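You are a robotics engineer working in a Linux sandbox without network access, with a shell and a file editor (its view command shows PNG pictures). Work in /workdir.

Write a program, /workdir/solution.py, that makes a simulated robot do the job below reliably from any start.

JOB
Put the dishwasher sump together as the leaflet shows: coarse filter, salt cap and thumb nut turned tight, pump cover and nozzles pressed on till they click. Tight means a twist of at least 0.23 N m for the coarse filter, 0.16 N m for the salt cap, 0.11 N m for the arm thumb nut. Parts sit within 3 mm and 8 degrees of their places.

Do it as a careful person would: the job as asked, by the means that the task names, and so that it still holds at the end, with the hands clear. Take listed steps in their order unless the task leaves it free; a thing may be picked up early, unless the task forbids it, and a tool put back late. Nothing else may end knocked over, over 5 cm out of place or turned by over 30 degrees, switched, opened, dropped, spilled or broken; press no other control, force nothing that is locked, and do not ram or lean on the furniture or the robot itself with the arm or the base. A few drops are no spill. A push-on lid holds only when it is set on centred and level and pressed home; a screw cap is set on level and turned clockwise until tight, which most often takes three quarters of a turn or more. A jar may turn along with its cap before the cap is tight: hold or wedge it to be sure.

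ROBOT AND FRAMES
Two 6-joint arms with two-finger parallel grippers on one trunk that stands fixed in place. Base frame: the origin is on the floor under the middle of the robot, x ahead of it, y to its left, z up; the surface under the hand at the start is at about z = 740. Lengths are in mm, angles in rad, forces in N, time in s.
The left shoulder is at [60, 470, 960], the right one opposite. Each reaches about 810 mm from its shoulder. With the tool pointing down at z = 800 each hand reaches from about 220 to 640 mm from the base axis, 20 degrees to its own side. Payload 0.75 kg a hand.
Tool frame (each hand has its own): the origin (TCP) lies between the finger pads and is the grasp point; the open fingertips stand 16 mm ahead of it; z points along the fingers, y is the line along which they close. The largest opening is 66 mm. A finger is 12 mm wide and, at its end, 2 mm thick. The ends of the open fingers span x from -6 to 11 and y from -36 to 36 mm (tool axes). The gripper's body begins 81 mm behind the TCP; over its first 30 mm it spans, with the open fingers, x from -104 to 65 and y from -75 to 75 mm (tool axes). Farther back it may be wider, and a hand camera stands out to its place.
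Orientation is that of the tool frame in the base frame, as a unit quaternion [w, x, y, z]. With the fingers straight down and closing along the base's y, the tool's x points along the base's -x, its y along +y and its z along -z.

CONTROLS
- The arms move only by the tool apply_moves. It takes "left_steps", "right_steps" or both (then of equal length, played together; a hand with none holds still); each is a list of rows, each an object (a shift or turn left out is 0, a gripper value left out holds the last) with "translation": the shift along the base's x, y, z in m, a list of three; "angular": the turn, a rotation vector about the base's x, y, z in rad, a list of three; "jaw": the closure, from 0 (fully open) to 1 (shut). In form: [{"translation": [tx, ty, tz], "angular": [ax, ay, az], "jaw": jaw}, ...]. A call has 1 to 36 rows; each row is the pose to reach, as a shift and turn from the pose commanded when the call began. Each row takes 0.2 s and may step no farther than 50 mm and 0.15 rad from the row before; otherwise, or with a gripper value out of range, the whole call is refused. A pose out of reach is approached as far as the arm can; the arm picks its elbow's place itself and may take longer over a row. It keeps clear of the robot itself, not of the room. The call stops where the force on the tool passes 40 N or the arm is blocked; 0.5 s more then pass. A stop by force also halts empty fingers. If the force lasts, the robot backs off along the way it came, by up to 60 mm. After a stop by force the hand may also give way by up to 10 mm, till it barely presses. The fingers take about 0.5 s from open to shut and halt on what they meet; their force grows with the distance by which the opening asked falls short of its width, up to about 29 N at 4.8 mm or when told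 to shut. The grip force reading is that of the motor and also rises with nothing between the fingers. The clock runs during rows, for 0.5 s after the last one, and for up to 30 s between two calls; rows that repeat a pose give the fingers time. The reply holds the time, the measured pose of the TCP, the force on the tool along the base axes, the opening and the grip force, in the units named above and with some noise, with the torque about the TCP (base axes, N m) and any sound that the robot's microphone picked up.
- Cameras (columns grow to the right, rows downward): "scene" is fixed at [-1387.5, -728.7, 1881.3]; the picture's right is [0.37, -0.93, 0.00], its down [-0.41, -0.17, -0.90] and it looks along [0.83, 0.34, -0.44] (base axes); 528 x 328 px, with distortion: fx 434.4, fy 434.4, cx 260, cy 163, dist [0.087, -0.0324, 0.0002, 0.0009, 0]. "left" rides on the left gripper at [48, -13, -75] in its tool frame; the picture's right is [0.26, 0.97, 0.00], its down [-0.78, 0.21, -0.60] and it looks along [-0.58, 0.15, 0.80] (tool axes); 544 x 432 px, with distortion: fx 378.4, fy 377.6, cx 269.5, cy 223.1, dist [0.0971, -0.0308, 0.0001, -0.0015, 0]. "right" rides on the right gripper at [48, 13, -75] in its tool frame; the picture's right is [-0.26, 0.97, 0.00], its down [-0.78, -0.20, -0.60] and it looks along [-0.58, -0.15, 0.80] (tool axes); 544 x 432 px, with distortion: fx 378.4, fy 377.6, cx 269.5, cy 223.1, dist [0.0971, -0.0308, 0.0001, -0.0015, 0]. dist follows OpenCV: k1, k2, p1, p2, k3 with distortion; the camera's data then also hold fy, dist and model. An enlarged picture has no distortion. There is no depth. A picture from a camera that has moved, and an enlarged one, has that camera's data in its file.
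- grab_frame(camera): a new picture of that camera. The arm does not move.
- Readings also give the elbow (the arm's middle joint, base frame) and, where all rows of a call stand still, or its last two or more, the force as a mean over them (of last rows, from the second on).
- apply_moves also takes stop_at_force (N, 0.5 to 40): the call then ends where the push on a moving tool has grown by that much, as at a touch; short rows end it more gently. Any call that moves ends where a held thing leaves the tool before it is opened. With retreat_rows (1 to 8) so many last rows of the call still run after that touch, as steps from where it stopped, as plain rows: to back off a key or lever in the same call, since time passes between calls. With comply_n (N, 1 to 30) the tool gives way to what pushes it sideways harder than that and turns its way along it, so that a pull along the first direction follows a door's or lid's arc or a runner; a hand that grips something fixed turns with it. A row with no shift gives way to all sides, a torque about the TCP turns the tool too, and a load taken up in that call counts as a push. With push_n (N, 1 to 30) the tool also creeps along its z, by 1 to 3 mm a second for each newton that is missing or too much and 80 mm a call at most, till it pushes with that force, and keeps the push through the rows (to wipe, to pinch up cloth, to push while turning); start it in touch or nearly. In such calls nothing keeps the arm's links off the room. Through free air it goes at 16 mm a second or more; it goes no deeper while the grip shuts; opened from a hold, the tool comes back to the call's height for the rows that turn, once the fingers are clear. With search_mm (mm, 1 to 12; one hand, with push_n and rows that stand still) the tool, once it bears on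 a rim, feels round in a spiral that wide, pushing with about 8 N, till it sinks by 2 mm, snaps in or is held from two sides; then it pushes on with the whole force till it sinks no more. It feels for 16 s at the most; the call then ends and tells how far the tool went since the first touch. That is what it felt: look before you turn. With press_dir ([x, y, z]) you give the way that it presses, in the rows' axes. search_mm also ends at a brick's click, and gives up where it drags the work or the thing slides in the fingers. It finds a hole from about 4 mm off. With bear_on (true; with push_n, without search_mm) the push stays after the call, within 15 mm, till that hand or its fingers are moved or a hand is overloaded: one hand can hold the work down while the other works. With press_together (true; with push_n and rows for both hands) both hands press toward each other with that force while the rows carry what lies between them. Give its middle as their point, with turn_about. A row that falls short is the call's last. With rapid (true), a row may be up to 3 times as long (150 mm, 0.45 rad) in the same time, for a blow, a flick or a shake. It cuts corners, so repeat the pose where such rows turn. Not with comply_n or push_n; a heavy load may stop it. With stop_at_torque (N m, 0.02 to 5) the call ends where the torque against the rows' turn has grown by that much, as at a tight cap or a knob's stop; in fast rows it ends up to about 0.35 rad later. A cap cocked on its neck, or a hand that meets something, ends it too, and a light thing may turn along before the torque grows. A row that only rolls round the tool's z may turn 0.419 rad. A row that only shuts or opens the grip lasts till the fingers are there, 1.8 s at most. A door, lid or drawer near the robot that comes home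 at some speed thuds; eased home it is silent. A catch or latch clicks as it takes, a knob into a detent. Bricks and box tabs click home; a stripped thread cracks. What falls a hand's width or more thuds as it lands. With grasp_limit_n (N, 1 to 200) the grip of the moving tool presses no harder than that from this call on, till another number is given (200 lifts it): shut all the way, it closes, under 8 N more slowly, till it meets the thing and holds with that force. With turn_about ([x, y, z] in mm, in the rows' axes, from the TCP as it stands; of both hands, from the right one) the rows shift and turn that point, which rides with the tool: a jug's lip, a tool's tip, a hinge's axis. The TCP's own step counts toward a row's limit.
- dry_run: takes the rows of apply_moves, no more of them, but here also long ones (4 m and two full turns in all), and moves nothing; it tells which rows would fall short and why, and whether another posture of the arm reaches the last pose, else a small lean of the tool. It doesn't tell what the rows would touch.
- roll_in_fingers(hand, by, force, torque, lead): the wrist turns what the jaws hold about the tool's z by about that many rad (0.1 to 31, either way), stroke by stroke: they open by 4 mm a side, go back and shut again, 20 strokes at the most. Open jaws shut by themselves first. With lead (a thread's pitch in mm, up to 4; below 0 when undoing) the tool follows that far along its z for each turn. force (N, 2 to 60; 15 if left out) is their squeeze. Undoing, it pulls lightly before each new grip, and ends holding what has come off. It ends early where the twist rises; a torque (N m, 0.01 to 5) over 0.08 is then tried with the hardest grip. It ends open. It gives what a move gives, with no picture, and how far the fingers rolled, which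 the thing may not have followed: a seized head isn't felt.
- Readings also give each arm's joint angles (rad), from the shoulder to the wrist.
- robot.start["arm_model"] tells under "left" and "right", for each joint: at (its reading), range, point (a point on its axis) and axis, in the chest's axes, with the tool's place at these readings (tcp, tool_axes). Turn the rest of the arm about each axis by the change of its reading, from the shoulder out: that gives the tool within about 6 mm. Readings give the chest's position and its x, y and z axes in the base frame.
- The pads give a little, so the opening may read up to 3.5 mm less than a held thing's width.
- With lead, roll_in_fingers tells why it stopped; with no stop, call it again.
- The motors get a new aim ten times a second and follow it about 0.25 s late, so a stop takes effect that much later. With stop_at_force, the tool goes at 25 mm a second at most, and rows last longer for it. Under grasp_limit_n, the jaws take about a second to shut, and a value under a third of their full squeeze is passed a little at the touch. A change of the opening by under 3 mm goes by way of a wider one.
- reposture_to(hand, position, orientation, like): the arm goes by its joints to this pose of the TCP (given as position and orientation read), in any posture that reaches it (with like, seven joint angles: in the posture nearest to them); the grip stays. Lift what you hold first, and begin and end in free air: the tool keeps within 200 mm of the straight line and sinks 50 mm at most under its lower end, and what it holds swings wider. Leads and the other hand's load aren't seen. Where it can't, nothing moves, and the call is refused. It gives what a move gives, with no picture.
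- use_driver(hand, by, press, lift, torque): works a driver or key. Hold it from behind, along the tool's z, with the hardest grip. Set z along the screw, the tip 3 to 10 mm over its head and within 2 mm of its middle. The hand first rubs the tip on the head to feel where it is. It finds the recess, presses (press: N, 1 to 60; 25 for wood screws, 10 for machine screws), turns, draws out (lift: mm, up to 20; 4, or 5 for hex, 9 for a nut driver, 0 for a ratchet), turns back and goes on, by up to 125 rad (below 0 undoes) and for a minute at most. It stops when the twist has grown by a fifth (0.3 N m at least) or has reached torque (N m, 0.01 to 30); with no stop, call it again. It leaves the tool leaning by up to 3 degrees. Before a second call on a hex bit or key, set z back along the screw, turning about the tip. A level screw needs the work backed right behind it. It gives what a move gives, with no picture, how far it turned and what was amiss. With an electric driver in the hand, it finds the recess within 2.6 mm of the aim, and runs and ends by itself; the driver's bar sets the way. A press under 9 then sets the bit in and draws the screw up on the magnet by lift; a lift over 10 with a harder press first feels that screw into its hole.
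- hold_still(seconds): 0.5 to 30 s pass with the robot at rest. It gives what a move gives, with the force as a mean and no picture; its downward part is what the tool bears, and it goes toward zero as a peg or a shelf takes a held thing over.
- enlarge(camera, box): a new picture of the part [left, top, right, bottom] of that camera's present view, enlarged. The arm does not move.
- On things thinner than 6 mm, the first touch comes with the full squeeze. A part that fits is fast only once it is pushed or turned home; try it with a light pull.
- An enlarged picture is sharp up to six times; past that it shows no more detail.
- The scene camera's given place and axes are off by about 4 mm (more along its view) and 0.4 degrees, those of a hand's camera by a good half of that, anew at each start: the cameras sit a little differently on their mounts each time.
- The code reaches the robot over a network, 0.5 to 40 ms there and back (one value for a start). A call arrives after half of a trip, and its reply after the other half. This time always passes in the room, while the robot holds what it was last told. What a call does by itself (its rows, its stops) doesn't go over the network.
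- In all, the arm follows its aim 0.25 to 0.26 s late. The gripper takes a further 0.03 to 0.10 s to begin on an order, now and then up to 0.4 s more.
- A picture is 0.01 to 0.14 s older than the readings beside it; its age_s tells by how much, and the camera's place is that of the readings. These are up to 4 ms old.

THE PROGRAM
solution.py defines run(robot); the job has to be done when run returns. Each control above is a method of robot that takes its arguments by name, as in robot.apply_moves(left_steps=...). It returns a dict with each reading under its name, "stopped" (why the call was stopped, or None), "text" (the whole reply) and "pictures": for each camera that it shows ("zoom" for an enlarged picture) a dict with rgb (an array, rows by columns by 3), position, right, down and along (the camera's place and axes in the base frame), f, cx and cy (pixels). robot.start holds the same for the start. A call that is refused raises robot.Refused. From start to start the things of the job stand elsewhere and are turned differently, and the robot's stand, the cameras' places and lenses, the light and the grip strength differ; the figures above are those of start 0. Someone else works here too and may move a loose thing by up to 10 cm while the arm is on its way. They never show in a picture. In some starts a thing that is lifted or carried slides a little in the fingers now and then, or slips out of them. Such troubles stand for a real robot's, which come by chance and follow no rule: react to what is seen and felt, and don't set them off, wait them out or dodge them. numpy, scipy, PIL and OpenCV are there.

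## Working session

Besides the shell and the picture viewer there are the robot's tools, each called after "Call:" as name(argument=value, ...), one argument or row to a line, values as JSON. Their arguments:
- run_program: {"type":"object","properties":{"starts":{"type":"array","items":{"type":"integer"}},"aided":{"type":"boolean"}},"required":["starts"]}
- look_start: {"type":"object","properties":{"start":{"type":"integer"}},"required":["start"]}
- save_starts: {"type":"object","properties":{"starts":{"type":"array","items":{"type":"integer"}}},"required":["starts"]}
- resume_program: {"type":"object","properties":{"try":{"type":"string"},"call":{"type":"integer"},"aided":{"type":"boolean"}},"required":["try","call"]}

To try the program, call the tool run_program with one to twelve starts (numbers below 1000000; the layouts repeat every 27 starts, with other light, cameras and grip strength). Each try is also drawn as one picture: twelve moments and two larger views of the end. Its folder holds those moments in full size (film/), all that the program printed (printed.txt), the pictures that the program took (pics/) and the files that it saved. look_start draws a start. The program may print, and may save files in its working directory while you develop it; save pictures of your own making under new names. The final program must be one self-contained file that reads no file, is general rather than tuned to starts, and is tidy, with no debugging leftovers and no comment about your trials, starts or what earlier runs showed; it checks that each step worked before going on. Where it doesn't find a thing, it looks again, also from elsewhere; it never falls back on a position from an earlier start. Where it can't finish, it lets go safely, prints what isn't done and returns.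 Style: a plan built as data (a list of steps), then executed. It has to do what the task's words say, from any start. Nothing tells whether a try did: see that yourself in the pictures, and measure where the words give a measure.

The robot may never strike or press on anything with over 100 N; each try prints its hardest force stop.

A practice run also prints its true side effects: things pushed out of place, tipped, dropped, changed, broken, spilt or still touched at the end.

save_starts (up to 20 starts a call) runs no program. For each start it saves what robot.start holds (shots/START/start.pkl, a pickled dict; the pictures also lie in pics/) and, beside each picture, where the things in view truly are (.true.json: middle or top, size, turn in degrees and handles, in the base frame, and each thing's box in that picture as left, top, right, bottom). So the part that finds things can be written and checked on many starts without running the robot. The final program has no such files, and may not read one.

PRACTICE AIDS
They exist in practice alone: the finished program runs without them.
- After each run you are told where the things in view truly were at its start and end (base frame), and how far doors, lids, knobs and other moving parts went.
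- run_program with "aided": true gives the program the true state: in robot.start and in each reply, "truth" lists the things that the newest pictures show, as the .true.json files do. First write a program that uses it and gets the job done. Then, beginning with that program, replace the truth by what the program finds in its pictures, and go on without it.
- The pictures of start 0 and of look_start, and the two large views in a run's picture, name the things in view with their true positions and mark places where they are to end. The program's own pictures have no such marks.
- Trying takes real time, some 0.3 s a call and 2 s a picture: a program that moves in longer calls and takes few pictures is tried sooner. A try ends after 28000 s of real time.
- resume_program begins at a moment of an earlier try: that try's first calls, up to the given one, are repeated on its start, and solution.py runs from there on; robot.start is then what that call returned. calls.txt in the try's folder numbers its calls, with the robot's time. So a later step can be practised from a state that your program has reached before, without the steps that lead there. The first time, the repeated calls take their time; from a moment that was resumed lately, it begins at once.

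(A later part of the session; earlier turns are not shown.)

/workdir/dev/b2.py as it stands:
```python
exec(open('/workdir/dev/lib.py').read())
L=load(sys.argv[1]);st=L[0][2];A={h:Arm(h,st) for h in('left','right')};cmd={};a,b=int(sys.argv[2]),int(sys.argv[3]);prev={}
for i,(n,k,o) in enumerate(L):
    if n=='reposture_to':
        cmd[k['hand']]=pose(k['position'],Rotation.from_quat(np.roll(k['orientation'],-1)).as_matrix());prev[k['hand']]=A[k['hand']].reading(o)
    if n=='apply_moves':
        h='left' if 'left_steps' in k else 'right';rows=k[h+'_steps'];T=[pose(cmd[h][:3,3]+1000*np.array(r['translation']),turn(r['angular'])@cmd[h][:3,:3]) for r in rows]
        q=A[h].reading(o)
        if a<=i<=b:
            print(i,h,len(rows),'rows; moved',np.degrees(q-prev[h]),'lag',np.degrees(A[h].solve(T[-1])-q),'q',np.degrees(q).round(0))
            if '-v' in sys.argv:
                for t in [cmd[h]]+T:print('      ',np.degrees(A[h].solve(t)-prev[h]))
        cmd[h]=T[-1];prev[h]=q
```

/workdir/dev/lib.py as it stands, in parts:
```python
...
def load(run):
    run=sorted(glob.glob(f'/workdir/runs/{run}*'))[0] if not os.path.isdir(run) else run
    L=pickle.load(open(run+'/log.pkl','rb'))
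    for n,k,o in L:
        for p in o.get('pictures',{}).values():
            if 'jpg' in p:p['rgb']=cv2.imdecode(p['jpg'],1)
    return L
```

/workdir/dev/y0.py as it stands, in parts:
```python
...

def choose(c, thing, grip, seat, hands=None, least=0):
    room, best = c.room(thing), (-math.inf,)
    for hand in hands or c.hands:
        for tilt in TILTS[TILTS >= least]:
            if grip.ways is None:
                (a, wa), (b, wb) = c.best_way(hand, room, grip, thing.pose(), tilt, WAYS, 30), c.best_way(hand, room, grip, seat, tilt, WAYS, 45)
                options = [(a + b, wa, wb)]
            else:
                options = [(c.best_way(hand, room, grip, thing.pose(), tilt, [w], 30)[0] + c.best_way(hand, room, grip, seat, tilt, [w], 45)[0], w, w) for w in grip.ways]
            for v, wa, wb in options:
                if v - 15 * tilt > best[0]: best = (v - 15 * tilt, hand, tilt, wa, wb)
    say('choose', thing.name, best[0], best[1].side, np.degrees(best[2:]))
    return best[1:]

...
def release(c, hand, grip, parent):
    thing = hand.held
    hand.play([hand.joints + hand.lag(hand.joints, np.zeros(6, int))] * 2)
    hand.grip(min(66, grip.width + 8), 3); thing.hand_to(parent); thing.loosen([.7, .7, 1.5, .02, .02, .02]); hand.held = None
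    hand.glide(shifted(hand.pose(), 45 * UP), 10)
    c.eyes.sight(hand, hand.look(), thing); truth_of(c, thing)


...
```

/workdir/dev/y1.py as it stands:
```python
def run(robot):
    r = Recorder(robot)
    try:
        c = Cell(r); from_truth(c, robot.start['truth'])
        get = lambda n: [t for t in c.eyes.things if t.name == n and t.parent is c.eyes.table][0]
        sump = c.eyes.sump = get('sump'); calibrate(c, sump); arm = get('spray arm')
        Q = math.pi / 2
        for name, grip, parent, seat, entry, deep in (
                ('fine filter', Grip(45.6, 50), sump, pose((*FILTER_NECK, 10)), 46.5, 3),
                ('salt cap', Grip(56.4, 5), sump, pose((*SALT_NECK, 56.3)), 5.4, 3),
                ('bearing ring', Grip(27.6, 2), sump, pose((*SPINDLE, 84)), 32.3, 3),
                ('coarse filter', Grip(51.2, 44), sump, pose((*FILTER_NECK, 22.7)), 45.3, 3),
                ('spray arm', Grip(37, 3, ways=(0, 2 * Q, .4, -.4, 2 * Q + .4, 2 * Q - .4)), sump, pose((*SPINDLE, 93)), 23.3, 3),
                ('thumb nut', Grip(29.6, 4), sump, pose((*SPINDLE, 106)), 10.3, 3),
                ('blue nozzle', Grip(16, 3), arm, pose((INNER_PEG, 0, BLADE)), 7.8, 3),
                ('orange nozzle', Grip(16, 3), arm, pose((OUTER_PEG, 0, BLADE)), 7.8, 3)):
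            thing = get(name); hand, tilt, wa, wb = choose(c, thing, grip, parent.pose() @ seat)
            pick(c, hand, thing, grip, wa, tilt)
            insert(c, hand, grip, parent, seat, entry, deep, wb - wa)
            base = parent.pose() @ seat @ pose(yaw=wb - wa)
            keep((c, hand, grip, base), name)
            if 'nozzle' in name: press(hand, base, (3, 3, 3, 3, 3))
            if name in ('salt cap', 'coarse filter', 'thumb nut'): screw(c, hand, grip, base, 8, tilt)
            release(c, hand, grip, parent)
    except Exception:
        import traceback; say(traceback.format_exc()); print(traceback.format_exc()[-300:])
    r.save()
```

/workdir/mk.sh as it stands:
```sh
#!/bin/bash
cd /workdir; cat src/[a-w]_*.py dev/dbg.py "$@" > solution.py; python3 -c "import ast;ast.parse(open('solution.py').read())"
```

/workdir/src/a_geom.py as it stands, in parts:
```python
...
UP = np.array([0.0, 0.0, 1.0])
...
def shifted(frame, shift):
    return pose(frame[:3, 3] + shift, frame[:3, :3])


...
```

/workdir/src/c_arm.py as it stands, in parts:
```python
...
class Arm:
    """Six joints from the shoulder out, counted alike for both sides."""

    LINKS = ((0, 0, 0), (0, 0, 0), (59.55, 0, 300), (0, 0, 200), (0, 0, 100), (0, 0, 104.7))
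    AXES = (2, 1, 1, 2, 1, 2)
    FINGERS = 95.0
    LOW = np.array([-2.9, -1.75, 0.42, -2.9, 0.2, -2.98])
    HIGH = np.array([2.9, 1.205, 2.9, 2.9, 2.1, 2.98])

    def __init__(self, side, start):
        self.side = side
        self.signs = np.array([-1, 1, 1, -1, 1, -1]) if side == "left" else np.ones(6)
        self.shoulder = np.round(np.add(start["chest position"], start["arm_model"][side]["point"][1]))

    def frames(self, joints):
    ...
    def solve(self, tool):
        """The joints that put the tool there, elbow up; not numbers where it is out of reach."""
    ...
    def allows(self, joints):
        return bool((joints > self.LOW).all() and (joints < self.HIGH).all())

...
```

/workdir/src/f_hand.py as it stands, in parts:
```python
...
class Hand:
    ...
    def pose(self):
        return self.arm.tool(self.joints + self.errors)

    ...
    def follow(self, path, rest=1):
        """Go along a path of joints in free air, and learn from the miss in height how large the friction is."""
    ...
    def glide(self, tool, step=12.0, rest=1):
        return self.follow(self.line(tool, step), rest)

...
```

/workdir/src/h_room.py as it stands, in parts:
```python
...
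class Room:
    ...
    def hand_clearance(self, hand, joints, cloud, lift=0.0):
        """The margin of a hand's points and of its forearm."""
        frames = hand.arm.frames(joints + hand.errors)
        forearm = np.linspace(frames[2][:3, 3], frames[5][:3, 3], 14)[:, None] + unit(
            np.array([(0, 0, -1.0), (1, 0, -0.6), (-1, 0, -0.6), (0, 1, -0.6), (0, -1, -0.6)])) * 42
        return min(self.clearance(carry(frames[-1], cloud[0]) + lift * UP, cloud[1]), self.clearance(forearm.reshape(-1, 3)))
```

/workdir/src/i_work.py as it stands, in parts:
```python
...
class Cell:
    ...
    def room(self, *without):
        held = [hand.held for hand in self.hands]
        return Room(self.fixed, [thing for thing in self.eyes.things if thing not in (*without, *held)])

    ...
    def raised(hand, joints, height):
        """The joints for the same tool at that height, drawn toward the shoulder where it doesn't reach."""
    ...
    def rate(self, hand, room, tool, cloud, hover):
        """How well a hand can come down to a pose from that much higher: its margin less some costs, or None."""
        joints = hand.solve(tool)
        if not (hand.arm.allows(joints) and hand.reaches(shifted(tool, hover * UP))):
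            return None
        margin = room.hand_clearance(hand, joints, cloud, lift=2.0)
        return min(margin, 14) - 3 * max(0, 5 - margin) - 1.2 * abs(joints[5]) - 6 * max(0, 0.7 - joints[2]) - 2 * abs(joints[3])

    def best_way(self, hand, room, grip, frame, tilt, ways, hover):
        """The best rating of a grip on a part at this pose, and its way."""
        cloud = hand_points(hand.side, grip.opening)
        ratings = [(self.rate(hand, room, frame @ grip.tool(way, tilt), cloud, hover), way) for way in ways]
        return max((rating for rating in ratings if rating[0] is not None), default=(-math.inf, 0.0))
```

```bash
cd /workdir; cut -c1-175 runs/019*/trace.txt | sed -n '/^\[34\]/,/^\[41\] KEEP/p'; python3 dev/b2.py 019 34 42 -v | cut -c1-150 | tail -42; python3 - <<'E'
import pickle
L=pickle.load(open('/workdir/runs/019_start4/log.pkl','rb'))
for i in range(34,43):
    o=L[i][2]
    if 'time' in o:print(i,o['time'],len(L[i][1].get('left_steps',[])),o['left_position'],o['left_wrist_force'],o['left_ft_torque'])
E
```

```text
[34] travel left 835.16 miss [-0.31  1.53 -0.58]
[35] sight left sump True 0.75 324 f 378 [519.04   2.08   0.    -0.04  -0.   -97.76]
[35]   truth [523.0, 74.0, 846.0] [816.0, 875.0] 22.00 0 mine [520.24  71.62 815.89]
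[36] sight left fine filter True 0.81 447 f 549 [   9.71   -0.28   65.7  -100.41 -143.41    4.77]
[36] lower miss [  0.11  -1.01 -16.49]
[37] lower miss [-0.94  0.48 -3.67]
[38] lower miss [ 0.54 -0.92 10.18]
[39] lower miss [ 0.73 -0.39  7.35]
[40] lower miss [ 1.32 -1.79 18.01]
[40] settled False at [-0.54  2.16 31.49  0.93  0.79] lag [ 0.02 -1.66 -2.14 -0.1   1.24 -0.03] F [ 2.2 -2.2 -3.3] T [-0.24 -0.2  -0.03] w 44.80 33.00
[41] down 21 at [ 0.17  0.25 29.77  0.57  0.58] lag [ 0.05 -1.81 -0.27 -0.09 -0.06 -0.29] F [10.1 -8.3 -0.3] T [ 0.13  0.16 -0.02] w 44.80 32.80
[41] KEEP fine filter
       [  2.03  18.5  -38.43  -0.53  19.08   3.87]
       [  2.52  23.15 -47.81  -0.66  23.83   4.86]
       [  3.    27.8  -57.19  -0.8   28.58   5.86]
       [  3.48  32.45 -66.57  -0.93  33.33   6.85]
       [  3.97  37.1  -75.95  -1.07  38.08   7.84]
       [  4.45  41.74 -85.33  -1.2   42.83   8.83]
       [  4.93  46.39 -94.71  -1.34  47.58   9.83]
       [   5.42   51.04 -104.09   -1.47   52.33   10.82]
       [   5.42   51.04 -104.09   -1.47   52.33    9.33]
       [   5.42   51.04 -104.09   -1.47   52.33    9.33]
       [   5.42   51.04 -104.09   -1.47   52.33    9.33]
       [   5.42   51.04 -104.09   -1.47   52.33    9.33]
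37 left 4 rows; moved [ 0.03  1.45 -0.41 -0.26 -0.96 -0.46] lag [ 0.04 -1.07  0.09 -0.   -0.36 -0.13] q [-41.  64.  20.   1.  89.   5.]
       [ 0.08  1.42 -4.55 -0.12  2.05 -0.35]
       [ 0.08  0.9  -2.43 -0.19  0.36 -0.47]
       [ 0.08  0.38 -0.31 -0.26 -1.32  0.9 ]
       [ 0.08  0.38 -0.31 -0.26 -1.32 -0.59]
       [ 0.08  0.38 -0.31 -0.26 -1.32 -0.59]
38 left 3 rows; moved [ 0.    0.22  2.18 -0.   -1.69  0.57] lag [ 0.04 -1.64 -0.69 -0.06  0.5  -0.44] q [-41.  64.  23.   1.  87.   5.]
       [ 0.04 -1.07  0.09 -0.   -0.36 -0.13]
       [ 0.04 -1.42  1.49 -0.06 -1.18  1.62]
       [ 0.04 -1.42  1.49 -0.06 -1.18  0.13]
       [ 0.04 -1.42  1.49 -0.06 -1.18  0.13]
39 left 3 rows; moved [ 0.03 -0.17 -0.2  -0.16  0.25 -0.4 ] lag [ 0.01 -1.47 -0.5   0.04  0.03 -0.33] q [-41.  64.  22.   1.  88.   5.]
       [ 0.04 -1.64 -0.69 -0.06  0.5  -0.44]
       [ 0.04 -1.64 -0.69 -0.12  0.28  0.76]
       [ 0.04 -1.64 -0.69 -0.12  0.28 -0.73]
       [ 0.04 -1.64 -0.69 -0.12  0.28 -0.73]
40 left 3 rows; moved [-0.01  0.19  1.64  0.17 -1.39 -0.17] lag [ 0.02 -1.66 -2.14 -0.1   1.24 -0.03] q [-41.  64.  24.   1.  86.   5.]
       [ 0.01 -1.47 -0.5   0.04  0.03 -0.33]
       [ 0.01 -1.47 -0.5   0.07 -0.14  1.29]
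       [ 0.01 -1.47 -0.5   0.07 -0.14 -0.2 ]
       [ 0.01 -1.47 -0.5   0.07 -0.14 -0.2 ]
41 left 3 rows; moved [-0.02  0.05  0.24 -0.01 -0.71  0.29] lag [ 0.05 -1.81 -0.27 -0.09 -0.06 -0.29] q [-41.  64.  24.   1.  85.   5.]
       [ 0.02 -1.66 -2.14 -0.1   1.24 -0.03]
       [ 0.02 -1.76 -0.03 -0.1  -0.77  1.49]
       [ 0.02 -1.76 -0.03 -0.1  -0.77 -0.  ]
       [ 0.02 -1.76 -0.03 -0.1  -0.77 -0.  ]
42 left 2 rows; moved [-0.01  0.01  0.01 -0.    0.01  0.  ] lag [ 0.01 -1.71 -0.4   0.   -0.01 -0.  ] q [-41.  64.  24.   1.  85.   5.]
       [ 0.05 -1.81 -0.27 -0.09 -0.06 -0.29]
       [ 0.   -1.71 -0.39  0.   -0.   -0.  ]
       [ 0.   -1.71 -0.39  0.   -0.   -0.  ]
34 62.0 16 [524.9, 66.9, 884.2] [-12.0, 10.7, -1.6] [-0.12, -0.24, -0.03]
37 63.6 4 [526.1, 65.0, 871.4] [3.5, -3.6, 1.3] [0.18, 0.12, -0.01]
38 64.8 3 [525.3, 65.7, 857.4] [11.1, -9.8, 0.1] [0.12, 0.06, -0.01]
39 65.9 3 [525.3, 65.4, 860.2] [-9.3, 8.2, -3.1] [-0.09, -0.25, -0.04]
40 67.1 3 [524.9, 66.4, 849.5] [2.2, -2.2, -3.3] [-0.24, -0.2, -0.03]
41 68.2 3 [525.9, 65.1, 847.9] [10.1, -8.3, -0.3] [0.13, 0.16, -0.02]
42 69.2 2 [525.8, 65.1, 847.8] [8.7, -8.3, 0.9] [0.11, 0.22, 0.01]
```

```bash
cd /workdir; python3 - <<'E'
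s=open('src/i_work.py').read()
a=s.index("        joints = hand.solve(tool)\n        if not (hand.arm.allows(joints)");b=s.index("    def best_way(")
s=s[:a]+'''        joints, above = hand.solve(tool), hand.solve(shifted(tool, hover * UP))
        if not (hand.arm.allows(joints) and hand.arm.allows(above)):
            return None
        margin, elbow = room.hand_clearance(hand, joints, cloud, lift=2.0), min(joints[2], above[2])
        return min(margin, 14) - 3 * max(0, 5 - margin) - 1.2 * abs(joints[5]) - 2 * abs(joints[3]) - 16 * max(0, 0.85 - elbow)

'''+s[b:]
open('src/i_work.py','w').write(s)
s=open('src/c_arm.py').read()
s=s.replace("-1.75, 0.42,","-1.75, 0.48,")
open('src/c_arm.py','w').write(s)
s=open('dev/y0.py').read()
s=s.replace("def choose(c, thing, grip, seat, hands=None, least=0):","def choose(c, thing, grip, seat, entry, hands=None, least=0):").replace("WAYS, 45)","WAYS, entry + 22)").replace("[w], 45)","[w], entry + 22)")
s=s.replace("hand.glide(shifted(hand.pose(), 45 * UP), 10)","hand.follow([c.raised(hand, hand.joints, hand.pose()[2, 3] + h) for h in (10, 20, 30, 45)])")
open('dev/y0.py','w').write(s)
s=open('dev/y1.py').read()
s=s.replace("parent.pose() @ seat)\n            pick","parent.pose() @ seat, entry)\n            pick")
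open('dev/y1.py','w').write(s)
E
./mk.sh dev/y0.py dev/y1.py
```

```text
(no output)
```

Call:
run_program(
  starts=[4],
  aided=true,
)

```text
start 4: the program ran to its end; ended at 573 s after 375 calls; force stops 1, the hardest at 40 N; side effects: none; picture: runs/020_start4/film.png
truly, at the start (base frame, mm): dishwasher sump middle [523.0, 4.0, 798.0], turned -98.0 degrees; sump seal middle [397.0, 222.0, 751.0], turned -95.0 degrees; flat screen middle [545.0, 195.0, 750.0], turned -90.0 degrees; fine filter middle [316.0, 213.0, 769.0], turned 26.0 degrees; pump impeller middle [322.0, -172.0, 753.0], turned -132.0 degrees; bearing ring middle [455.0, -164.0, 744.0], turned 150.0 degrees; spray arm middle [310.0, -5.0, 750.0], turned -90.0 degrees; coarse filter middle [594.0, -283.0, 773.0], turned -10.0 degrees; pump cover middle [484.0, -234.0, 756.0], turned -27.0 degrees; salt cap middle [370.0, -249.0, 750.0], turned -108.0 degrees; arm thumb nut middle [257.0, -163.0, 749.0], turned 107.0 degrees; blue nozzle middle [494.0, 280.0, 747.0], turned -138.0 degrees; blue nozzle middle [384.0, -6.0, 747.0], turned -108.0 degrees; orange nozzle middle [371.0, 43.0, 749.0], turned -26.0 degrees; trap cup middle [393.0, 317.0, 764.0], turned -90.0 degrees; seal rest middle [397.0, 222.0, 744.0], turned -95.0 degrees
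truly, at the end (base frame, mm): dishwasher sump middle [524.0, -1.0, 798.0], turned -95.0 degrees; flat screen middle [545.0, 195.0, 750.0], turned -90.0 degrees; fine filter middle [522.0, 67.0, 779.0], turned 17.0 degrees; pump impeller middle [322.0, -172.0, 753.0], turned -132.0 degrees; spray arm middle [557.0, -13.0, 834.0], turned -99.0 degrees; coarse filter middle [636.0, 134.0, 770.0], turned -128.0 degrees; pump cover middle [484.0, -234.0, 756.0], turned -27.0 degrees; salt cap middle [292.0, -261.0, 750.0], turned -104.0 degrees; arm thumb nut middle [652.0, 33.0, 755.0], turned 58.0 degrees; sump leaflet middle [774.0, -33.0, 873.0], turned -93.0 degrees; outlet pipe middle [310.0, 355.0, 777.0], turned -90.0 degrees; seal rest middle [397.0, 222.0, 744.0], turned -95.0 degrees; dip tube middle [395.0, 397.0, 774.0], turned -90.0 degrees; upturned half bowl middle [460.0, 535.0, 793.0], turned -90.0 degrees; trap cup middle [393.0, 317.0, 764.0], turned -90.0 degrees; trap body middle [485.0, 361.0, 777.0], turned -90.0 degrees
tion.py", line 1206, in screw
    ways, tilt = max(arcs, key=lambda a: min(len(a[0]), 30) - 10 * a[1]); say('arc', math.degrees(ways[0]), math.degrees(tilt))
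                                                                                                  ~~~~^^^
IndexError: list index out of range
```

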